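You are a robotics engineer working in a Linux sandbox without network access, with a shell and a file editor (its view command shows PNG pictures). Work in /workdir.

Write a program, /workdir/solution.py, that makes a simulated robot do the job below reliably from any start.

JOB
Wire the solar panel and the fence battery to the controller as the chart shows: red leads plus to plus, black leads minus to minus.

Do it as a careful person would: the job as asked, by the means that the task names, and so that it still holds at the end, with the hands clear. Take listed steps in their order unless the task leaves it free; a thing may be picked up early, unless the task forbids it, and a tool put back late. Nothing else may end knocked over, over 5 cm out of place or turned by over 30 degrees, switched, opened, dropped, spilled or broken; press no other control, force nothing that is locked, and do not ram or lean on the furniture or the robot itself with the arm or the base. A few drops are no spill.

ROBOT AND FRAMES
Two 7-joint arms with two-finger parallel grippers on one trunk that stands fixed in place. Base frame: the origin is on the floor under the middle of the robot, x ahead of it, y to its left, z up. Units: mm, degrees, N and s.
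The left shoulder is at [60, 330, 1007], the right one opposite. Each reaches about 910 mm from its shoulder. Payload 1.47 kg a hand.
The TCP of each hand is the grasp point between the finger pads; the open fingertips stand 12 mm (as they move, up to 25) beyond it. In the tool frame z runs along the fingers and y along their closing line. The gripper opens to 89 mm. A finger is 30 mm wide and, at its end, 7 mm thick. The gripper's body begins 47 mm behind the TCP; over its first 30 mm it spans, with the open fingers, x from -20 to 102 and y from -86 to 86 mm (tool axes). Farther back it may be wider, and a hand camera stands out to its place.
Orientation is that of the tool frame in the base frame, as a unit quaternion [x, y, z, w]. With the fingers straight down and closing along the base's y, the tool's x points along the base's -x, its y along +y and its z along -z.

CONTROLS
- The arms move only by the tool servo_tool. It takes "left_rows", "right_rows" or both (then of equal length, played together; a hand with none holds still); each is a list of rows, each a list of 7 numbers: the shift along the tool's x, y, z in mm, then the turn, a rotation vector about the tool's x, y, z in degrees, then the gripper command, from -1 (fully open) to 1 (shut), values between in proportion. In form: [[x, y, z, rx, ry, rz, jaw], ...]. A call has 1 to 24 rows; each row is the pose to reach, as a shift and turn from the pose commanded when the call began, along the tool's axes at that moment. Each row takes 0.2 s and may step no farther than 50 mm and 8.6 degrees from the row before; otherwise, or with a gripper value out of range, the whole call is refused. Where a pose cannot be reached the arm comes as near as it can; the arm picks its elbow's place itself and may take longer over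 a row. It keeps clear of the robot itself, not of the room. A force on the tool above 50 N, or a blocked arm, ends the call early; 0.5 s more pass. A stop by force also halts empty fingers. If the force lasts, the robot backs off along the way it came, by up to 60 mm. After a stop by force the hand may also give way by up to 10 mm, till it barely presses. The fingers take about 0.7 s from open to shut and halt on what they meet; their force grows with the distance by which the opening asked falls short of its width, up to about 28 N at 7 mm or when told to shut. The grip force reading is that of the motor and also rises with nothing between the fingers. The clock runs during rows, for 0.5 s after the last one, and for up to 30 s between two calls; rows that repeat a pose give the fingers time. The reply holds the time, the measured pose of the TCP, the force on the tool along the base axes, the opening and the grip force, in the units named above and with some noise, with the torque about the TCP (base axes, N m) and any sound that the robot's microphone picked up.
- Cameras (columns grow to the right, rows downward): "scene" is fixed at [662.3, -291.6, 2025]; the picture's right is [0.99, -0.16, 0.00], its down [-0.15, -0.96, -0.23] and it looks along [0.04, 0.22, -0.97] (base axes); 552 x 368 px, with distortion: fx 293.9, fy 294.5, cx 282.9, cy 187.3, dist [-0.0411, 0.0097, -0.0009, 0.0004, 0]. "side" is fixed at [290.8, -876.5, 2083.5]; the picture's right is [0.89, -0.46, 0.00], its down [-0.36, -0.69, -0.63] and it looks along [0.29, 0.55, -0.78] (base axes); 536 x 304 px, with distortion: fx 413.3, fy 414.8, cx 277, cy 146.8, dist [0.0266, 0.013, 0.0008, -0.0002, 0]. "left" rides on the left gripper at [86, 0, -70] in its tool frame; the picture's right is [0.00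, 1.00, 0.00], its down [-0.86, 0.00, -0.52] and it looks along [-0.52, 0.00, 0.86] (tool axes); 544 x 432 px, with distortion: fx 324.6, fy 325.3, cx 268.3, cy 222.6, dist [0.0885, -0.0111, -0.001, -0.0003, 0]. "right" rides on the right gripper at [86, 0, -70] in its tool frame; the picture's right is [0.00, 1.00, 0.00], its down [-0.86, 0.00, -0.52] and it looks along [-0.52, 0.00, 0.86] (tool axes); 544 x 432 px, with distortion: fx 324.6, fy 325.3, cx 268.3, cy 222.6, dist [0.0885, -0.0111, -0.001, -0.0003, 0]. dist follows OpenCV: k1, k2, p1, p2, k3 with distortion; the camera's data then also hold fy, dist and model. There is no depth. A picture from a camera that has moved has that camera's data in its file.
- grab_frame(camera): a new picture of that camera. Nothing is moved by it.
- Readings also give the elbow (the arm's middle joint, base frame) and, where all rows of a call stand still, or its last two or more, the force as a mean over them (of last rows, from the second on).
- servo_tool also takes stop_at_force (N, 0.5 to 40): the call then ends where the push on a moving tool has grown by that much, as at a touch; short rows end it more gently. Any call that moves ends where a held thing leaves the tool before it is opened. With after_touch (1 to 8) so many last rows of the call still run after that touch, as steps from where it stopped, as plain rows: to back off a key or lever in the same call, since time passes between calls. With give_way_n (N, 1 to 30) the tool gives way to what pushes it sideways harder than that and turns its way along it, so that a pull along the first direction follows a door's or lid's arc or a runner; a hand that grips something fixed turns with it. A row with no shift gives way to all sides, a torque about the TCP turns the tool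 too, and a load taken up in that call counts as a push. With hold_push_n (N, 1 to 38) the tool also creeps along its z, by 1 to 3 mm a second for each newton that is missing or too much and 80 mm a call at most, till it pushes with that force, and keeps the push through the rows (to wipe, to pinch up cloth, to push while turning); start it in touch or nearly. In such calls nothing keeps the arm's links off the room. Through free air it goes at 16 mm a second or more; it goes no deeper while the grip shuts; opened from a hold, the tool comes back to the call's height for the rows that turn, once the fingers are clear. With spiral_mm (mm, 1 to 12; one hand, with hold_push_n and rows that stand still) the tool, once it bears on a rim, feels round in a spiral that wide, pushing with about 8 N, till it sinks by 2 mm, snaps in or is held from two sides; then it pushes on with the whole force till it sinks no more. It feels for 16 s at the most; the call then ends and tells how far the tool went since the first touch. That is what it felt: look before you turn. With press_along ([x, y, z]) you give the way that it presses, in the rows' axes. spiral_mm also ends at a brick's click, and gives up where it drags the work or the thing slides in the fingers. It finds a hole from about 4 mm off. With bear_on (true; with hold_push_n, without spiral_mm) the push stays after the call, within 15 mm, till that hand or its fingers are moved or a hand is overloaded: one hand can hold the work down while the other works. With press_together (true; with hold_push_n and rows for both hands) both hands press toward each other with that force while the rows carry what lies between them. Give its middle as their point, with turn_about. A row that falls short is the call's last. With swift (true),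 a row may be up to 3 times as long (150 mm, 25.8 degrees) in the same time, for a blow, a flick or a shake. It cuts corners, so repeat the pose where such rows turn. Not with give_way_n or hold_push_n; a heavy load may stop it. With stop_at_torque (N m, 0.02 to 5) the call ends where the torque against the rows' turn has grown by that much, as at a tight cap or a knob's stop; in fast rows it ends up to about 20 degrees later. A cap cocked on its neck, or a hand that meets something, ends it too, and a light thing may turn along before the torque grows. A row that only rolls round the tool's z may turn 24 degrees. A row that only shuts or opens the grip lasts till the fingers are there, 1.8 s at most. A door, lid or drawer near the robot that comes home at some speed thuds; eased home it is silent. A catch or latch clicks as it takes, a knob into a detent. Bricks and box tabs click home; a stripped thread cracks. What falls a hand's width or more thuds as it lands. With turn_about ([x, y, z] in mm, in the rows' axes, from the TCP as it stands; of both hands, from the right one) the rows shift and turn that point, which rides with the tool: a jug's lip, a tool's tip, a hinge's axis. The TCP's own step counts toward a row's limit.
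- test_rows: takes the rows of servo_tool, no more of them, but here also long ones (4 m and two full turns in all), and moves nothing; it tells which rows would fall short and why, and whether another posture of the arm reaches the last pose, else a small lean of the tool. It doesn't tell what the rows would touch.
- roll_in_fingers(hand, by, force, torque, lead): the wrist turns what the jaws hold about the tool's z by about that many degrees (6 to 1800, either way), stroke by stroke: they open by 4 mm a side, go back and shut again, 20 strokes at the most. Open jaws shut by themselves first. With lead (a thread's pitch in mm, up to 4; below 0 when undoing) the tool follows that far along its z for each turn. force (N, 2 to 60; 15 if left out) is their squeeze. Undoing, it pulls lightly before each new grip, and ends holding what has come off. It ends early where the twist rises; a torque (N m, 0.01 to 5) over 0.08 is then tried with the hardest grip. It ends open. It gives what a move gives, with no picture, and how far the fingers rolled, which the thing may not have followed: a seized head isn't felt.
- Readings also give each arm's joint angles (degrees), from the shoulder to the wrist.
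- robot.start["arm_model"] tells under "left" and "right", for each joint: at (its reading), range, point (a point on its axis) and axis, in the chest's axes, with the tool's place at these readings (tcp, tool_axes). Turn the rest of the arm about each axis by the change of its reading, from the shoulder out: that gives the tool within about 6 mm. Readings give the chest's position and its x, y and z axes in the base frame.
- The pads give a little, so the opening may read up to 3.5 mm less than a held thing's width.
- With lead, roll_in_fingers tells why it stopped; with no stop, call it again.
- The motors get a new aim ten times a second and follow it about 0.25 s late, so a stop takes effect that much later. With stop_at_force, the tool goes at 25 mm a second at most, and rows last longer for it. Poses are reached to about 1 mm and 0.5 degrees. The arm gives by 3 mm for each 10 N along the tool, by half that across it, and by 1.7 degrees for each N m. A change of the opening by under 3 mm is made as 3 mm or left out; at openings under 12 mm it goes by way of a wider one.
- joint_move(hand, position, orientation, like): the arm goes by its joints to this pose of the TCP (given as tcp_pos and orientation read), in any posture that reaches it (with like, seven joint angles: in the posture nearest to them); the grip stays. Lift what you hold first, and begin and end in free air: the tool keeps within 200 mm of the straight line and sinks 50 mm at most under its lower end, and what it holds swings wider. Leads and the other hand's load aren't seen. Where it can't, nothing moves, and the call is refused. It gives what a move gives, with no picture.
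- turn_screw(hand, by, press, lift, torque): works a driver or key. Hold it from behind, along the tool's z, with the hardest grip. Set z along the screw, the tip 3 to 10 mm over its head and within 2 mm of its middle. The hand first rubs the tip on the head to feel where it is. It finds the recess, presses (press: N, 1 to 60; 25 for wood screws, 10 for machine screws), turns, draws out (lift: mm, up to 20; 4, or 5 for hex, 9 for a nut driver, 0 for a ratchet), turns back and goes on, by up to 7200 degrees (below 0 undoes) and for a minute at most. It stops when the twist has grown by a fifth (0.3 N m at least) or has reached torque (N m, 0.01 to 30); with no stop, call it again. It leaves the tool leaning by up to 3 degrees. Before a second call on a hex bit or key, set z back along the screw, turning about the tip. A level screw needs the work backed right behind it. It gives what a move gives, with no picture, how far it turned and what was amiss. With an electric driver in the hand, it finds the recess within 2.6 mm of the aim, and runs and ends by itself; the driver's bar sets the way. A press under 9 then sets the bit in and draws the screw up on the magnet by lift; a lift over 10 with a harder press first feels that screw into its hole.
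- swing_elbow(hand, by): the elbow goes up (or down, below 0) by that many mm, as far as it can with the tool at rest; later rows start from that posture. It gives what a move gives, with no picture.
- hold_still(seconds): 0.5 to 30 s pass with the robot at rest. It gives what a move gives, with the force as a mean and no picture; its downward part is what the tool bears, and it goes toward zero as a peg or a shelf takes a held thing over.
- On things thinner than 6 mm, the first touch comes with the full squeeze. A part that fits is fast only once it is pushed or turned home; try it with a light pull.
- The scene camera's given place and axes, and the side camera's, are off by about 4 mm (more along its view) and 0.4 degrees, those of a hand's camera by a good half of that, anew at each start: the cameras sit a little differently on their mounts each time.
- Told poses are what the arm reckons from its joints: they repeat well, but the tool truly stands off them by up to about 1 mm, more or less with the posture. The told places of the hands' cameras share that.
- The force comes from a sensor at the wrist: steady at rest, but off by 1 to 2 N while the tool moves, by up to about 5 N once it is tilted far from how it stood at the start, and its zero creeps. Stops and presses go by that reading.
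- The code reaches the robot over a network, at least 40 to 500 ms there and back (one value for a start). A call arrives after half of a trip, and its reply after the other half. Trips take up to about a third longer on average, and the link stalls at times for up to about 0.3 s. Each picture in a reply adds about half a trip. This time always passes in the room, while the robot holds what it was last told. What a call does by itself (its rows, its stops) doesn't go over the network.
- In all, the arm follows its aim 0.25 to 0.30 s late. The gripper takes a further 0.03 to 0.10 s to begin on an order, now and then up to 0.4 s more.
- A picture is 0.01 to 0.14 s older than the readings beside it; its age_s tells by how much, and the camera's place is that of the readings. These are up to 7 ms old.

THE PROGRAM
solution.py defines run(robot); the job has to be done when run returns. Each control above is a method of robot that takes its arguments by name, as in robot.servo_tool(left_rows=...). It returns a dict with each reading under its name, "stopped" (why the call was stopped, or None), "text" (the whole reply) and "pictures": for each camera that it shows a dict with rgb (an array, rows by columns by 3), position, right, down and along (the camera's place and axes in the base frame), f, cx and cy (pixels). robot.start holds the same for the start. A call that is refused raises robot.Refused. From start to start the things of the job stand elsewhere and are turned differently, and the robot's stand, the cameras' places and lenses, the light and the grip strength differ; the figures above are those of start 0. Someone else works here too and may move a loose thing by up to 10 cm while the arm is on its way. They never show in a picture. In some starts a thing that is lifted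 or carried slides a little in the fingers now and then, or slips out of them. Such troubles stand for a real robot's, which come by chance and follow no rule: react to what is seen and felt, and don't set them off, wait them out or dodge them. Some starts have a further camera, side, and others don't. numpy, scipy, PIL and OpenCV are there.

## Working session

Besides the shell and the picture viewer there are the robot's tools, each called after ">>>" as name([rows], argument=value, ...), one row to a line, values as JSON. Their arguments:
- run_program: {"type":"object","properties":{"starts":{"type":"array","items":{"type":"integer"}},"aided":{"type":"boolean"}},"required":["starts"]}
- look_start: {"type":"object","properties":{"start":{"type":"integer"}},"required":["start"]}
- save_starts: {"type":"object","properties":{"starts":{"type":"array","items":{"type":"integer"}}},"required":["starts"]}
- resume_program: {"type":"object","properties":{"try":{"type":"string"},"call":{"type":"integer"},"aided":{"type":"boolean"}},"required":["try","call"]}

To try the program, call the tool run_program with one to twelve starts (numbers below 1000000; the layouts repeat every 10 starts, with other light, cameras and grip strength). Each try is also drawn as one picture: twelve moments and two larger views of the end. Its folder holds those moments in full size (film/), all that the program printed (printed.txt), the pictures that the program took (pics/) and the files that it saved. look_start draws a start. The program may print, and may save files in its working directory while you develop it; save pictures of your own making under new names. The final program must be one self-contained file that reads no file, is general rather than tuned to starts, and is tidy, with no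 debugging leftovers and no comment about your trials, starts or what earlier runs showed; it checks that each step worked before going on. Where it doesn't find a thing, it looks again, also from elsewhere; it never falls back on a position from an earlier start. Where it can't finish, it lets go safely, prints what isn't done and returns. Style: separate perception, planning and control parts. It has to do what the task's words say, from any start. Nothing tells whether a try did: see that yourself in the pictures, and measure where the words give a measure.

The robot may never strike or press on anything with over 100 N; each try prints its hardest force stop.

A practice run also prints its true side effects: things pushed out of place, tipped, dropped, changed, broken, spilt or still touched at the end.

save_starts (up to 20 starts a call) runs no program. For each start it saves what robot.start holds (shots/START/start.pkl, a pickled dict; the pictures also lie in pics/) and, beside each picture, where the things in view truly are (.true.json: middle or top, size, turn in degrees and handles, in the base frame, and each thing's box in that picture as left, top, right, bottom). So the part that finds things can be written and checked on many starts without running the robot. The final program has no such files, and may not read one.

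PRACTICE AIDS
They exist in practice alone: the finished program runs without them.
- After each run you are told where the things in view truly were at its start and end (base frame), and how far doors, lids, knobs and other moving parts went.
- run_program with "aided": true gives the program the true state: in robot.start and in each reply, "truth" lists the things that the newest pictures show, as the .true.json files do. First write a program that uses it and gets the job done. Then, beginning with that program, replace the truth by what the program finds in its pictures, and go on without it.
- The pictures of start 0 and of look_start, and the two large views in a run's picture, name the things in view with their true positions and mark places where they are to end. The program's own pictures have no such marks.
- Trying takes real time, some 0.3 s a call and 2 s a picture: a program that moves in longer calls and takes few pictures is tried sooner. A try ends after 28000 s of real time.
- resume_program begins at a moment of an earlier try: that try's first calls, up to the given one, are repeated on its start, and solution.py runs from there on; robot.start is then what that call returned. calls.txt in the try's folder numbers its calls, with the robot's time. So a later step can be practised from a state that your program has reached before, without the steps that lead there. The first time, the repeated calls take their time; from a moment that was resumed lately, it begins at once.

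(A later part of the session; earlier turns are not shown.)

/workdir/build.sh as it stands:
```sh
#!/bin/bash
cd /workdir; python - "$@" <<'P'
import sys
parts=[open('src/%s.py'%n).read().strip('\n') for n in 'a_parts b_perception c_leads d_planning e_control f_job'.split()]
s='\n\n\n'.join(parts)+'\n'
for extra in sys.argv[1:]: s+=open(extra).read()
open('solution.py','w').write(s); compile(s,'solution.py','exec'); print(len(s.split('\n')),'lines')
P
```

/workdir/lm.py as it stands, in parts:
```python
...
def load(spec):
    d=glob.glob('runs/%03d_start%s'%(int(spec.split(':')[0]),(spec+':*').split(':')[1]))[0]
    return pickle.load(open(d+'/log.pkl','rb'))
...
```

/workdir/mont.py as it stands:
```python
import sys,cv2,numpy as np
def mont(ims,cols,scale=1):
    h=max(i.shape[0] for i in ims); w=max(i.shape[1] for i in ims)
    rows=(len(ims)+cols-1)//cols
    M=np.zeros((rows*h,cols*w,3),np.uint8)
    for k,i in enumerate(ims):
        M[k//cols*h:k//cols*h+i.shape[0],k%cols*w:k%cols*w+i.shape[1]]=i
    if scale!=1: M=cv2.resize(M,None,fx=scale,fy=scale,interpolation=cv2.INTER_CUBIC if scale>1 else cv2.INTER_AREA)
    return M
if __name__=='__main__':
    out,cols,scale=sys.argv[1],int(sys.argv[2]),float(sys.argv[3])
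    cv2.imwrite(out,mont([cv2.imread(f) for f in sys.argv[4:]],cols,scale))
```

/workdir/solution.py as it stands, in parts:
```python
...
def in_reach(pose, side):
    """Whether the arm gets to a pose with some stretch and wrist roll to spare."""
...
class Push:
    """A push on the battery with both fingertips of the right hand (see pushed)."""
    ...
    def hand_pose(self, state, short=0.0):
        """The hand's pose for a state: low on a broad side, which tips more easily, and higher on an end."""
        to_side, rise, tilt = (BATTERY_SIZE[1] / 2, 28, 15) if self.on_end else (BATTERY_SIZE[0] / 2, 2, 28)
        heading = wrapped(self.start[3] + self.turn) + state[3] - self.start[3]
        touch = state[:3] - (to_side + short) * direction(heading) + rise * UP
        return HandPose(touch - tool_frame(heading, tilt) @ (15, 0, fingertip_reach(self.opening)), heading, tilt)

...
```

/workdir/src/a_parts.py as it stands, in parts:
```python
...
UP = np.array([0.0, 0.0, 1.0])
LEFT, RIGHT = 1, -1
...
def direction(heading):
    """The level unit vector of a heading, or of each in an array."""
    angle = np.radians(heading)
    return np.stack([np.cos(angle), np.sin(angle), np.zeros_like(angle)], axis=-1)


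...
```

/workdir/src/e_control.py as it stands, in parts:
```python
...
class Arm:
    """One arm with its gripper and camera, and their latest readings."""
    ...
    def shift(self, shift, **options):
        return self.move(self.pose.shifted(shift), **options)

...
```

```bash
cd /workdir && ls runs/023_start3 runs/023_start4; cat runs/023_start3/calls.txt | sed -n 28,40p; grep -n "stopped" runs/023_start3/trace.txt | head -5; cat lm.py; cat tr.py
```

```text
runs/023_start3:
calls.txt
film
film.png
log.pkl
pics
printed.txt
solution.py
trace.txt

runs/023_start4:
calls.txt
film
film.png
log.pkl
pics
printed.txt
solution.py
trace.txt
28 48.1 s servo_tool
29 49.3 s swing_elbow
30 51.1 s servo_tool
31 55.8 s servo_tool
32 59.2 s servo_tool
33 60.0 s servo_tool
34 61.0 s servo_tool
35 63.2 s servo_tool
36 64.7 s servo_tool
37 65.7 s servo_tool
38 67.3 s servo_tool
39 69.8 s servo_tool
40 74.3 s joint_move
27:  32    59s       . [ 692.7 -319.5  768.2] f [-0.2  0.1  0.5] w 25.6 stopped in row 13 (right hand): the force on the tool change
31:  35    63s       . [ 692.4 -313.2  795. ] f [ 0.5  0.  -1.4] w 3.2 stopped in row 3 (right hand): the force on the tool changed
52:  59   108s       . [ 697.8 -326.   769.5] f [-0.4 -0.3  1. ] w 25.6 stopped in row 13 (right hand): the force on the tool change
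56:  62   113s       . [ 697.3 -317.7  795.2] f [ 0.2  0.7 -1.5] w 3.5 stopped in row 3 (right hand): the force on the tool changed
77:  86   157s       . [ 695.3 -319.7  769.7] f [-0.2 -0.2  0.6] w 26.4 stopped in row 13 (right hand): the force on the tool change
import sys,glob,pickle,cv2,numpy as np
from mont import mont
"""lm.py RUN:START pics(comma or a-b) cols scale"""
def load(spec):
    d=glob.glob('runs/%03d_start%s'%(int(spec.split(':')[0]),(spec+':*').split(':')[1]))[0]
    return pickle.load(open(d+'/log.pkl','rb'))
if __name__=='__main__':
    L=load(sys.argv[1]); ids=[]
    for p in sys.argv[2].split(','):
        a,_,b=p.partition('-'); ids+=range(int(a),int(b or a)+1)
    ims=[]
    for i in ids:
        im=cv2.cvtColor(L[i-1]['pic']['rgb'],cv2.COLOR_RGB2BGR); cv2.putText(im,'%d %s'%(i,L[i-1]['tag']),(5,im.shape[0]-8),0,0.7,(0,255,255),2); ims.append(im)
    cv2.imwrite('view/a.png',mont(ims,int(sys.argv[3]),float(sys.argv[4])))
import sys,glob,re
"""tr.py RUN[:START] [from to]: without a range, a short digest"""
d=sorted(glob.glob('runs/%03d_start%s'%(int(sys.argv[1].split(':')[0]),(sys.argv[1]+':*').split(':')[1])))
for r in d:
    L=open(r+'/trace.txt').read().split('\n')[:-1]
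    if len(sys.argv)>2:
        for l in L:
            if int(sys.argv[2])<=int(l.split()[0])<=int(sys.argv[3]): print(re.sub(r' +',' ',l)[:int(sys.argv[4]) if len(sys.argv)>4 else 170])
        continue
    print('==',r[5:],L[-1].split()[1],'spirals',[l.split()[0] for l in L if 'spiral_mm' in l],'pics',sum(' pic ' in l for l in L))
    for l in L:
        if re.search(r'!!|> relay|Push\(|= False|= None|thud|left the tool|passed its',l) and 'Done: all' not in l: print('  ',re.sub(r' +',' ',l.split('|')[0])[:150])
```

```bash
cd /workdir && python lm.py 23:3 7-10 2 1.3
```

```text
(no output)
```

View /workdir/view/a.png

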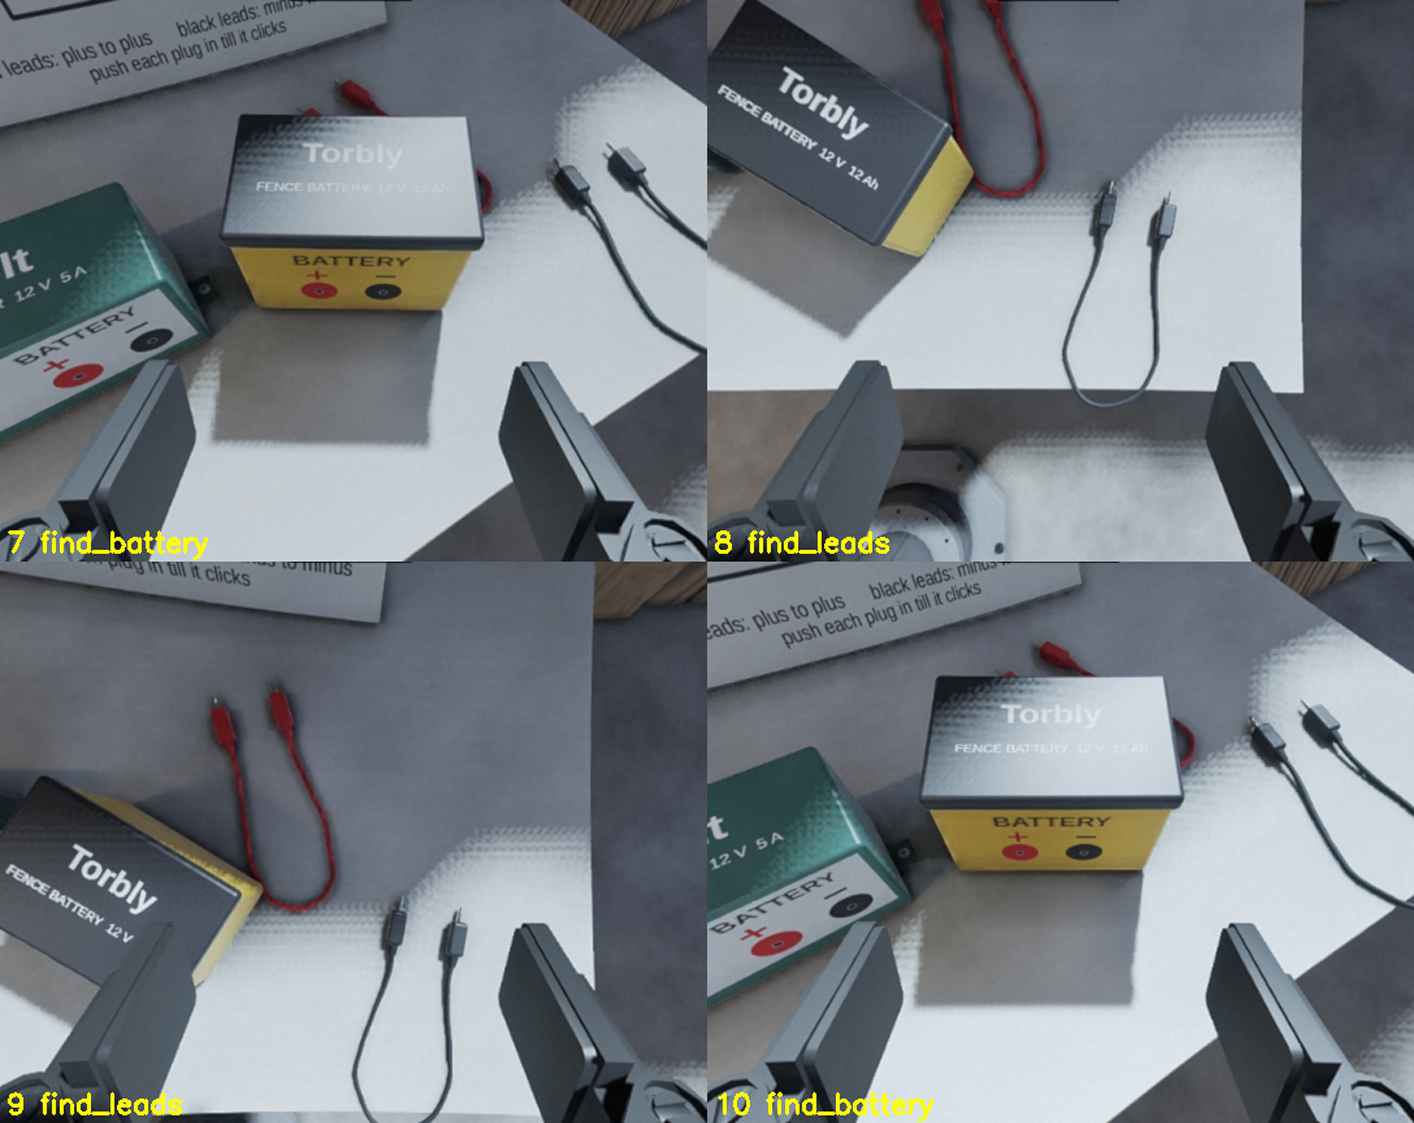

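View /workdir/runs/023_start3/film.png

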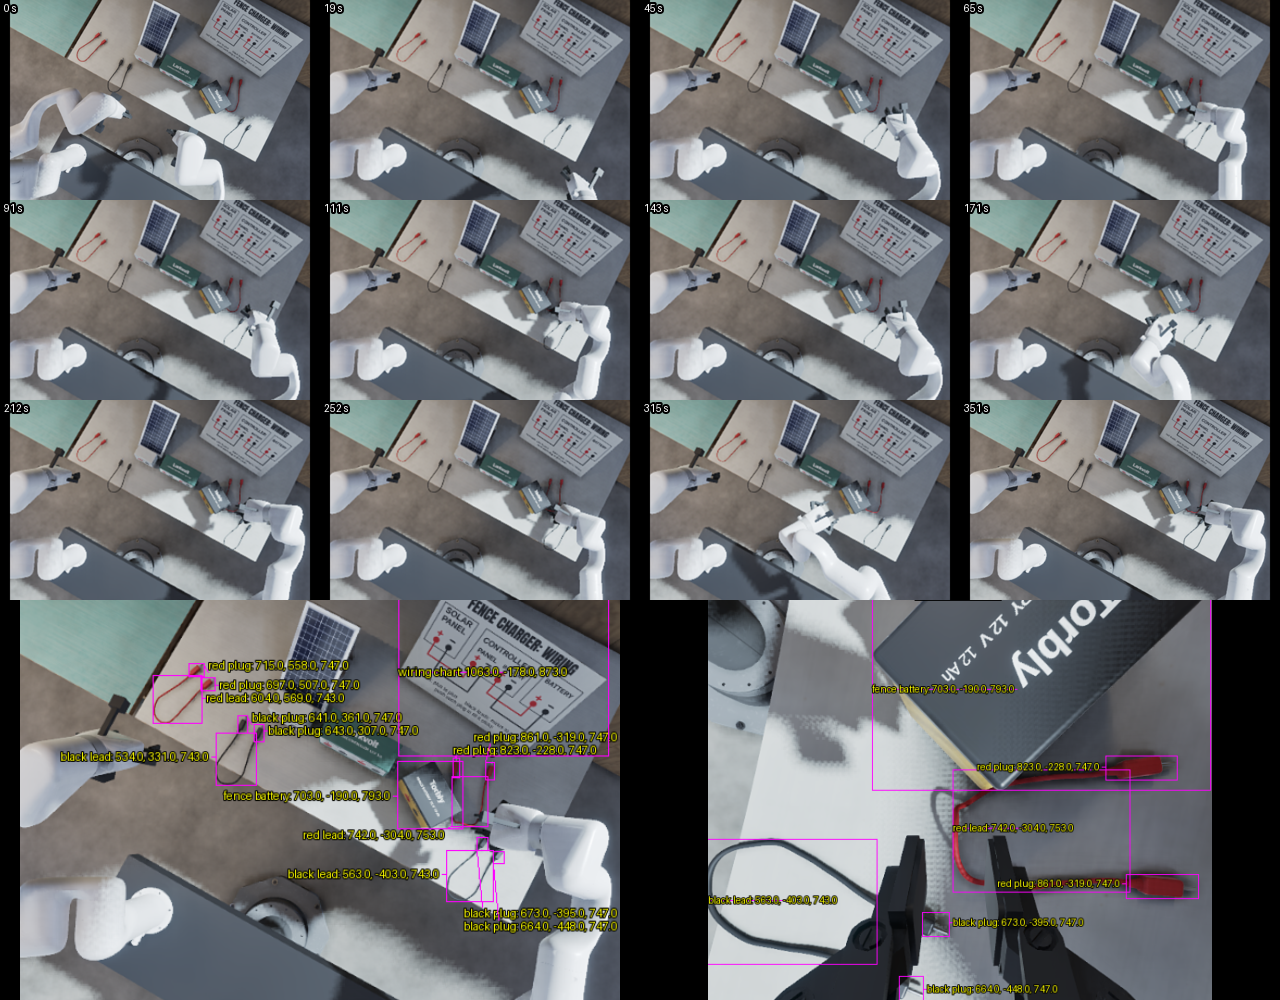

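```bash
cd /workdir && ls runs | grep -E "start(3|13|23|500053)$"; ls runs/023_start3/film; python - <<'P'
from lm import load
L=load('23:3')
for i in (6,8,len(L)-1):
    print(i,[ (t['name'],t['centre'],t.get('yaw'),t.get('tilt'),t.get('size')) for t in L[i]['truth'] if t['centre'][1]<0])
import cv2,numpy as np
ims=[]
for i,(x,y) in ((7,(205,135)),(8,(195,245)),(len(L)-2,(205,135)),(len(L)-1,(195,245))):
    im=cv2.cvtColor(L[i]['pic']['rgb'],cv2.COLOR_RGB2BGR)[y-70:y+70,x-70:x+70]
    ims.append(cv2.resize(im,None,fx=4,fy=4,interpolation=cv2.INTER_CUBIC)); print(L[i]['tag'])
cv2.imwrite('view/a.png',np.vstack([np.hstack(ims[:2]),np.hstack(ims[2:])]))
P
grep -nE "stopped|thud" runs/023_start3/trace.txt | grep -v "row 13" | cut -c1-150
```

```text
006_start3
009_start500053
023_start3
00_0s.png
01_19s.png
02_45s.png
03_65s.png
04_91s.png
05_111s.png
06_143s.png
07_171s.png
08_212s.png
09_252s.png
10_315s.png
11_351s.png
6 [('red lead', [757.0, -293.0, 743.0], None, None, None), ('red plug', [853.0, -237.0, 747.0], -74.0, 90, [14.0, 14.0, 54.0]), ('red plug', [868.0, -289.0, 747.0], -73.0, 90, [14.0, 14.0, 54.0]), ('black lead', [563.0, -403.0, 743.0], None, None, None), ('black plug', [673.0, -395.0, 747.0], -100.0, 90, [14.0, 14.0, 54.0]), ('black plug', [664.0, -448.0, 747.0], -100.0, 90, [14.0, 14.0, 54.0]), ('fence battery', [705.0, -190.0, 793.0], -121.0, 0, [151.0, 98.0, 106.0])]
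8 [('red lead', [757.0, -293.0, 743.0], None, None, None), ('red plug', [853.0, -237.0, 747.0], -74.0, 90, [14.0, 14.0, 54.0]), ('red plug', [868.0, -289.0, 747.0], -73.0, 90, [14.0, 14.0, 54.0]), ('black lead', [563.0, -403.0, 743.0], None, None, None), ('black plug', [673.0, -395.0, 747.0], -100.0, 90, [14.0, 14.0, 54.0]), ('black plug', [664.0, -448.0, 747.0], -100.0, 90, [14.0, 14.0, 54.0]), ('fence battery', [705.0, -190.0, 793.0], -121.0, 0, [151.0, 98.0, 106.0]), ('wiring chart', [1063.0, -178.0, 873.0], -96.0, 0, [420.0, 193.0, 265.0])]
26 [('red lead', [743.0, -303.0, 750.0], None, None, None), ('red plug', [830.0, -234.0, 747.0], -73.0, 90, [14.0, 14.0, 54.0]), ('red plug', [857.0, -308.0, 747.0], -73.0, 90, [14.0, 14.0, 54.0]), ('black lead', [563.0, -403.0, 743.0], None, None, None), ('black plug', [673.0, -395.0, 747.0], -100.0, 90, [14.0, 14.0, 54.0]), ('black plug', [664.0, -448.0, 747.0], -100.0, 90, [14.0, 14.0, 54.0]), ('fence battery', [703.0, -190.0, 793.0], -123.0, 0, [151.0, 98.0, 106.0]), ('wiring chart', [1063.0, -178.0, 873.0], -96.0, 0, [420.0, 193.0, 265.0])]
find_leads
find_leads
find_leads
find_leads
31:  35    63s       . [ 692.4 -313.2  795. ] f [ 0.5  0.  -1.4] w 3.2 stopped in row 3 (right hand): the force on the tool changed
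56:  62   113s       . [ 697.3 -317.7  795.2] f [ 0.2  0.7 -1.5] w 3.5 stopped in row 3 (right hand): the force on the tool changed
81:  89   160s       . [ 694.2 -314.4  787.1] f [-0.2 -0.9  0.2] w 3.2 stopped in row 2 (right hand): the force on the tool changed
106: 116   207s       . [ 695.  -315.7  782.7] f [-0.3 -0.3 -0.1] w 3.2 stopped in row 2 (right hand): the force on the tool changed
132: 143   256s       . [ 694.4 -318.3  783.6] f [-0.1 -0.8 -0.2] w 3.5 stopped in row 2 (right hand): the force on the tool changed
158: 170   302s       . [ 693.4 -319.9  782.2] f [ 0.4  0.  -1.1] w 3.2 stopped in row 2 (right hand): the force on the tool changed
184: 197   347s       . [ 690.2 -328.5  788.9] f [ 1.1  0.8 -1.8] w 3.2 stopped in row 2 (right hand): the force on the tool changed
```

View /workdir/view/a.png

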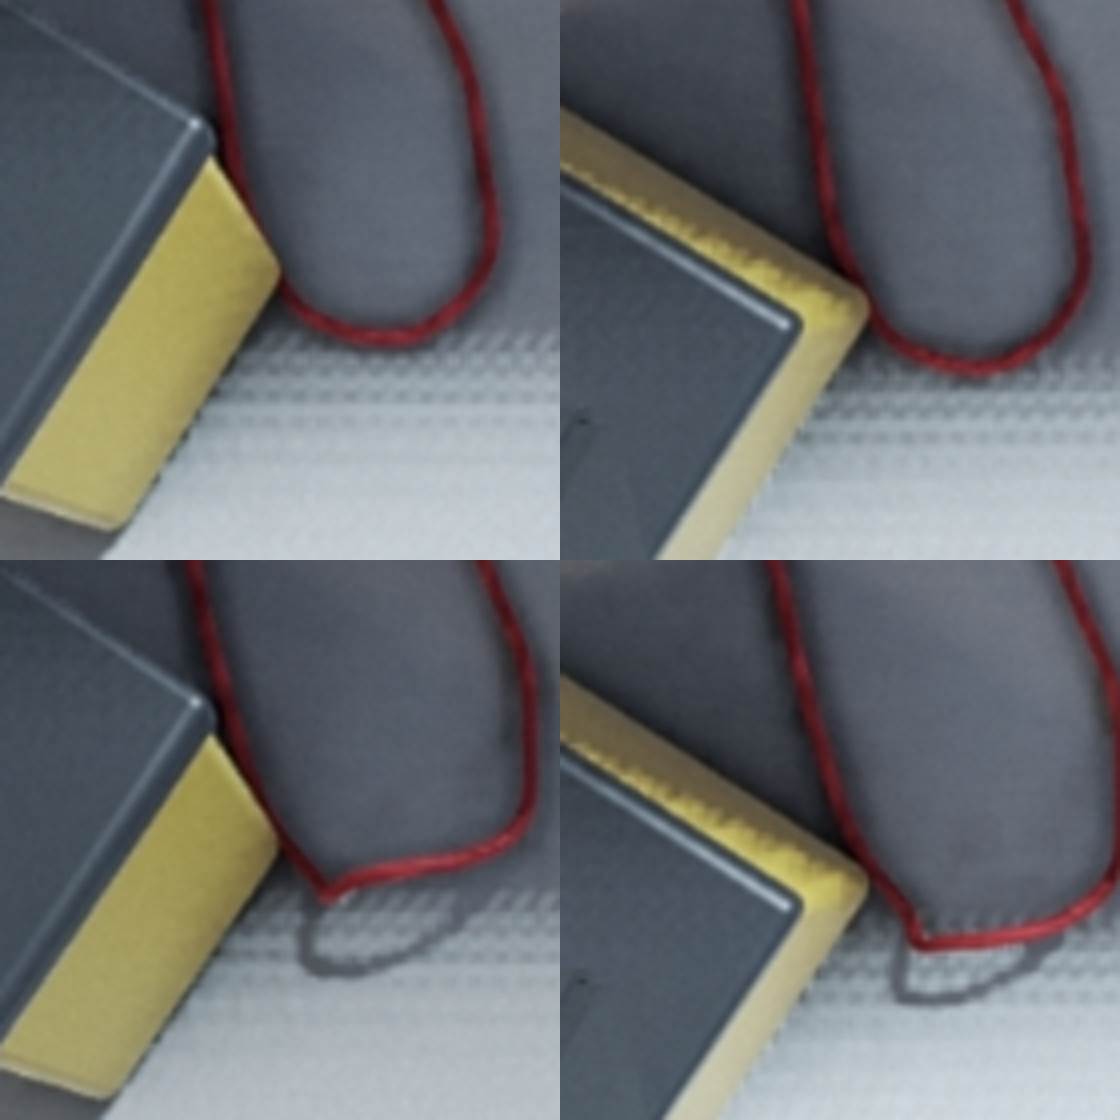

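```bash
cd /workdir && cat x2.py | head -30; for s in 0 4; do grep -E "tracked_battery|battery_pushes" runs/023_start$s/trace.txt | sed -E 's/ +/ /g; s/\|.*BAT/| BAT/' ; done
cat > x3.py <<'P'

def run(robot):
    arm=Arm(robot,RIGHT); arm.asked_opening=0
    arm.shift(4*UP)
    d=direction(-65.0)
    for k in range(12):
        ok=arm.shift(5*d,step=5,stop_at_force=25,rest=2)
        print(k,ok,arm.pose.tcp,arm.force,arm.opening)
    for k in range(4):
        ok=arm.shift(25*UP,step=20,stop_at_force=12,rest=2)
        print(k,ok,arm.pose.tcp,arm.force,arm.opening)
P
./build.sh x3.py
```

```text
def run(robot):
    arm=Arm(robot,RIGHT); arm.asked_opening=0; ahead=direction(-0.6)
    g=grip_pose(Plug(np.zeros(3),0.),20); pin=g.frame.T@(np.array([PLUG_TIP-4,0,0])-g.tcp)
    def show(tag):
        T=np.array(arm.reply['right_torque']); F=arm.force
        tip=arm.frame@pin
        print(tag,np.round(arm.pose.tcp+tip,1),'h %.1f t %.1f'%(arm.pose.heading,arm.pose.tilt),'F',F,'T@pin',np.round(T-np.cross(tip/1000,F),3),[l for l in arm.reply['text'].split('\n') if 'heard' in l])
    show('start'); unloaded=np.array([0,-0.5,0])
    for k,tilt in enumerate([20]*6+[18,16,18,20,21,22,23,24,25,26,27,28]):
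        load=arm.force-unloaded; side=load-(load@ahead)*ahead
        tip=arm.pose.tcp+arm.frame@pin+np.clip(0.4*(18+load@ahead),-1,2)*ahead+np.clip(0.3*side,-1.5,1.5)
        arm.move(HandPose(tip-tool_frame(-0.6,tilt)@pin,-0.6,tilt),step=1,rest=2); show(tilt)
        if 'snap' in arm.reply['text']: break
 17 28s tracked_battery = battery([ 609.3 -121.8 780.5] 22.2) | BAT[653, -105, 793]/22
 17 28s battery_pushes = [Push(-90 0.00 100), Push(0 -0.45 40)] 
 36 61s tracked_battery = battery([ 646.4 -209.7 780.5] 22.3) | BAT[690, -193, 793]/23
 36 61s battery_pushes = [Push(0 -0.45 40)] 
 49 86s tracked_battery = battery([ 679.9 -185.6 780.5] 5.0) | BAT[728, -182, 793]/5
 49 86s battery_pushes = [] 
 92 179s tracked_battery = battery([ 679.7 -185.6 780.5] 4.8) | BAT[728, -182, 793]/5
 92 179s battery_pushes = [] 
 124 232s tracked_battery = battery([ 679.7 -185.5 780.5] 5.3) | BAT[728, -182, 793]/5
 124 232s battery_pushes = [] 
 160 317s tracked_battery = battery([ 679.7 -185.6 780.5] 5.0) | BAT[728, -182, 793]/5
 160 317s battery_pushes = [] 
 180 360s tracked_battery = battery([ 679.9 -185.3 780.5] 5.0) | BAT[728, -182, 793]/5
 180 360s battery_pushes = [] 
 19 31s tracked_battery = battery([578.9 -93.4 779.8] 35.8) | BAT[618, -66, 793]/36
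 19 31s battery_pushes = [Push(-90 -0.15 130), Push(0 -0.30 50)] 
 44 71s tracked_battery = battery([ 630.9 -195.6 779.8] 15.7) | BAT[676, -184, 793]/15
 44 71s battery_pushes = [Push(0 -0.45 50)] 
 61 99s tracked_battery = battery([ 680.2 -173.1 779.8] -6.1) | BAT[727, -179, 793]/-6
 61 99s battery_pushes = [] 
 98 180s tracked_battery = battery([ 680.2 -172.4 779.8] -6.1) | BAT[727, -179, 793]/-6
 98 180s battery_pushes = [] 
 131 233s tracked_battery = battery([ 680.3 -172. 779.8] -5.8) | BAT[727, -179, 793]/-6
 131 233s battery_pushes = [] 
 169 317s tracked_battery = battery([ 680.3 -172.2 779.8] -5.6) | BAT[727, -179, 793]/-6
 169 317s battery_pushes = [] 
1533 lines
```

>>> resume_program(try="runs/023_start3", call=34, aided=true)

```text
start 3: the program ran to its end; ended at 85 s after 17 calls; force stops 0; side effects: sk red1 lead is still touched; picture: runs/024_start3/film.png
truly, at the start (base frame, mm): red lead middle [604.0, 569.0, 743.0]; red plug middle [715.0, 558.0, 747.0], turned -110.0 degrees; red plug middle [697.0, 507.0, 747.0], turned -110.0 degrees; black lead middle [534.0, 331.0, 743.0]; black plug middle [641.0, 361.0, 747.0], turned -88.0 degrees; black plug middle [643.0, 307.0, 747.0], turned -88.0 degrees; red lead middle [757.0, -293.0, 743.0]; red plug middle [853.0, -237.0, 747.0], turned -74.0 degrees; red plug middle [868.0, -289.0, 747.0], turned -73.0 degrees; black lead middle [563.0, -403.0, 743.0]; black plug middle [673.0, -395.0, 747.0], turned -100.0 degrees; black plug middle [664.0, -448.0, 747.0], turned -100.0 degrees; fence battery middle [705.0, -190.0, 793.0], turned -121.0 degrees
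truly, at the end (base frame, mm): red lead middle [604.0, 569.0, 743.0]; red plug middle [715.0, 558.0, 747.0], turned -110.0 degrees; red plug middle [697.0, 507.0, 747.0], turned -110.0 degrees; black lead middle [534.0, 331.0, 743.0]; black plug middle [641.0, 361.0, 747.0], turned -88.0 degrees; black plug middle [643.0, 307.0, 747.0], turned -88.0 degrees; red lead middle [757.0, -329.0, 786.0]; red plug middle [836.0, -251.0, 750.0], turned -55.0 degrees; red plug middle [850.0, -307.0, 750.0], turned -57.0 degrees; black lead middle [563.0, -403.0, 743.0]; black plug middle [673.0, -395.0, 747.0], turned -100.0 degrees; black plug middle [664.0, -448.0, 747.0], turned -100.0 degrees; fence battery middle [705.0, -190.0, 793.0], turned -122.0 degrees; wiring chart middle [1063.0, -178.0, 873.0], turned -96.0 degrees
0 True [ 694.9 -322.2  772.6] [ 0.5  2.5 -0.4] 3.2
1 True [ 697.  -323.7  772.3] [ 1.1  5.5 -0.9] 3.2
2 True [ 698.9 -325.7  772.4] [ 1.5  9.  -1.6] 3.2
3 True [ 701.1 -327.8  772.2] [ 2.  11.6 -1.9] 3.2
4 True [ 702.8 -329.9  771.7] [ 1.6 14.6 -2. ] 3.2
5 False [ 705.2 -346.9  773.3] [0.2 0.1 0.1] 3.2
6 True [ 706.2 -350.6  774.2] [ 0.3 -0.2 -0.1] 3.2
7 True [ 706.2 -350.5  774.2] [ 0.2 -0.2 -0.2] 3.2
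8 True [ 705.8 -352.2  774.1] [ 0.3  0.6 -0.4] 3.2
9 True [ 706.5 -356.   774. ] [ 0.1  0.  -0.1] 3.2
10 True [ 706.4 -356.   773.9] [ 0.1  0.  -0.1] 3.2
11 True [ 706.2 -359.6  775. ] [ 0.   0.1 -0.2] 3.2
0 False [ 706.1 -359.5  775. ] [ 0.1  0.  -0.2] 3.2
1 True [ 706.  -359.1  799.7] [ 0.1  0.  -0.1] 3.2
2 True [ 706.5 -359.2  824.3] [ 0.  -0.5 -0.3] 3.2
3 True [ 706.3 -359.3  850. ] [-0.1 -0.1 -0.4] 3.2
```

```bash
cd /workdir && cat layouts.py; cat tpush.py; cat ed.py; ./build.sh; python - <<'P'
from solution import *
for h in (0,20,40):
  print('heading',h)
  for y in (-160,-190,-220):
    print(y,[ (x,int(in_reach(Push(np.array([x,y,778.,h]),90,0,50).hand_pose(np.array([x,y,778.,h]),12),RIGHT))) for x in range(640,761,15)])
P
```

```text
import json,glob,pickle
exec(open('src/a_parts.py').read())
def truth(k):
    out={}
    for f in sum([glob.glob('shots/%d/pics/*.true.json'%(k+10*j)) for j in range(4)],[]):
        for t in json.load(open(f))['things']:
            out[(t['name'],tuple(np.round(np.array(t['centre'])/25)))]=t
    res=[]
    for t in out.values():
        if not any(t['name']==r['name'] and np.linalg.norm(np.array(t['centre'])-r['centre'])<20 for r in res): res.append(t)
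    return res
class Canvas:
    def __init__(s,sc=0.6):
        s.sc=sc; s.im=np.full((int(560*sc),int(1250*sc),3),255,np.uint8); s.line([[520,-560],[520,650]],(180,180,180))
    def px(s,P): 
        P=np.array(P,float); return np.stack([(660-P[...,1])*s.sc,(1000-P[...,0])*s.sc],-1).round().astype(np.int32)
    def line(s,P,c,t=1,closed=False): cv2.polylines(s.im,[s.px(P)],closed,c,t,cv2.LINE_AA)
    def boxes(s,B,c,t=1):
        for o in corners(B): cv2.polylines(s.im,[cv2.convexHull(s.px(o))],True,c,t,cv2.LINE_AA)
    def text(s,t): cv2.putText(s.im,t,(5,20),0,0.6,(0,0,0),1,cv2.LINE_AA)
if __name__=='__main__':
    from mont import mont
    ims=[]
    for k in range(10):
        c=Canvas(); c.text(str(k))
        for d in (Device('controller',np.array([700,40,778.]),0),Device('panel',np.array([700,243,778.]),0)): c.boxes(d.boxes,(0,120,0))
        for t in truth(k):
            col=(0,0,255) if 'red' in t['name'] else (0,0,0)
            if 'batt' in t['name']:
                h=t['yaw']+90; c.boxes(Device('battery',np.array([*t['centre'][:2],778])-47.5*direction(h),h).boxes,(0,150,200),2)
            elif 'plug' in t['name']: c.boxes(Plug(np.array(t['centre']),t['yaw']+90).boxes,col)
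            else: c.line(t['corners'],col,1,True)
        ims.append(c.im)
    cv2.imwrite('view/a.png',mont(ims,2))
import time
exec(open('layouts.py').read().split("if __name__")[0])
for f in 'b_perception c_leads d_planning'.split(): exec(open('src/%s.py'%f).read())
from mont import mont
C=Device('controller',np.array([700,40,778.]),0);P=Device('panel',np.array([700,243,778.]),0); fixed=np.vstack([C.boxes,P.boxes])
B=[(653,-105,-68),(749,-187,-101),(624,-88,-70),(705,-190,-121),(618,-66,-54),(647,-150,-116),(774,-178,-91),(775,-166,-90),(699,-171,-117),(771,-162,-90),(600,-20,-120),(620,-250,-60),(840,-200,-100),(760,-290,-125),(590,-100,-130)]
ims=[]
for k,(x,y,yaw) in enumerate(B):
    h=yaw+90; b=Device('battery',np.array([x,y,778.])-47.5*direction(h),h); t0=time.time(); ps=battery_pushes(b,C,fixed,535)
    print(k,misplacement(battery_state(b)[None],C).round(),[(p.turn,p.bend,p.length) for p in ps] and [(int(p.turn),float(p.bend),int(p.length)) for p in ps],ps and misplacement(ps[-1].states[-1:],C,12).round(),'%.1fs'%(time.time()-t0))
    c=Canvas(); c.boxes(fixed,(0,120,0)); c.boxes(b.boxes,(0,150,200),2)
    for p in ps: c.boxes(battery_boxes(p.states[-1:]),(255,0,0)); c.line([p.hand_pose(q).tcp for q in p.states],(0,0,255),2)
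    im=c.im[40:320,280:650].copy(); cv2.putText(im,str(k),(5,20),0,0.6,(0,0,0)); ims.append(im)
cv2.imwrite('view/a.png',mont(ims,5,0.8))
def sub(p,*pairs):
    s=open(p).read()
    for a,b in pairs:
        assert s.count(a)==1,(p,s.count(a),a)
        s=s.replace(a,b)
    open(p,'w').write(s)
def between(p,a,b,new):
    s=open(p).read(); i=s.index(a); j=s.index(b,i+1) if b else len(s)
    open(p,'w').write(s[:i]+new+s[j:])
A,B,C,D,E,F=['src/%s.py'%n for n in 'a_parts b_perception c_leads d_planning e_control f_job'.split()]
1522 lines
heading 0
-160 [(640, 1), (655, 1), (670, 1), (685, 1), (700, 1), (715, 1), (730, 1), (745, 1), (760, 1)]
-190 [(640, 1), (655, 1), (670, 1), (685, 1), (700, 1), (715, 1), (730, 1), (745, 1), (760, 1)]
-220 [(640, 1), (655, 1), (670, 1), (685, 1), (700, 1), (715, 1), (730, 1), (745, 1), (760, 0)]
heading 20
-160 [(640, 1), (655, 1), (670, 1), (685, 1), (700, 1), (715, 0), (730, 0), (745, 0), (760, 0)]
-190 [(640, 1), (655, 1), (670, 1), (685, 1), (700, 1), (715, 0), (730, 0), (745, 0), (760, 0)]
-220 [(640, 1), (655, 1), (670, 1), (685, 1), (700, 0), (715, 0), (730, 0), (745, 0), (760, 0)]
heading 40
-160 [(640, 1), (655, 0), (670, 0), (685, 0), (700, 0), (715, 0), (730, 0), (745, 0), (760, 0)]
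-190 [(640, 1), (655, 0), (670, 0), (685, 0), (700, 0), (715, 0), (730, 0), (745, 0), (760, 0)]
-220 [(640, 1), (655, 0), (670, 0), (685, 0), (700, 0), (715, 0), (730, 0), (745, 0), (760, 0)]
```

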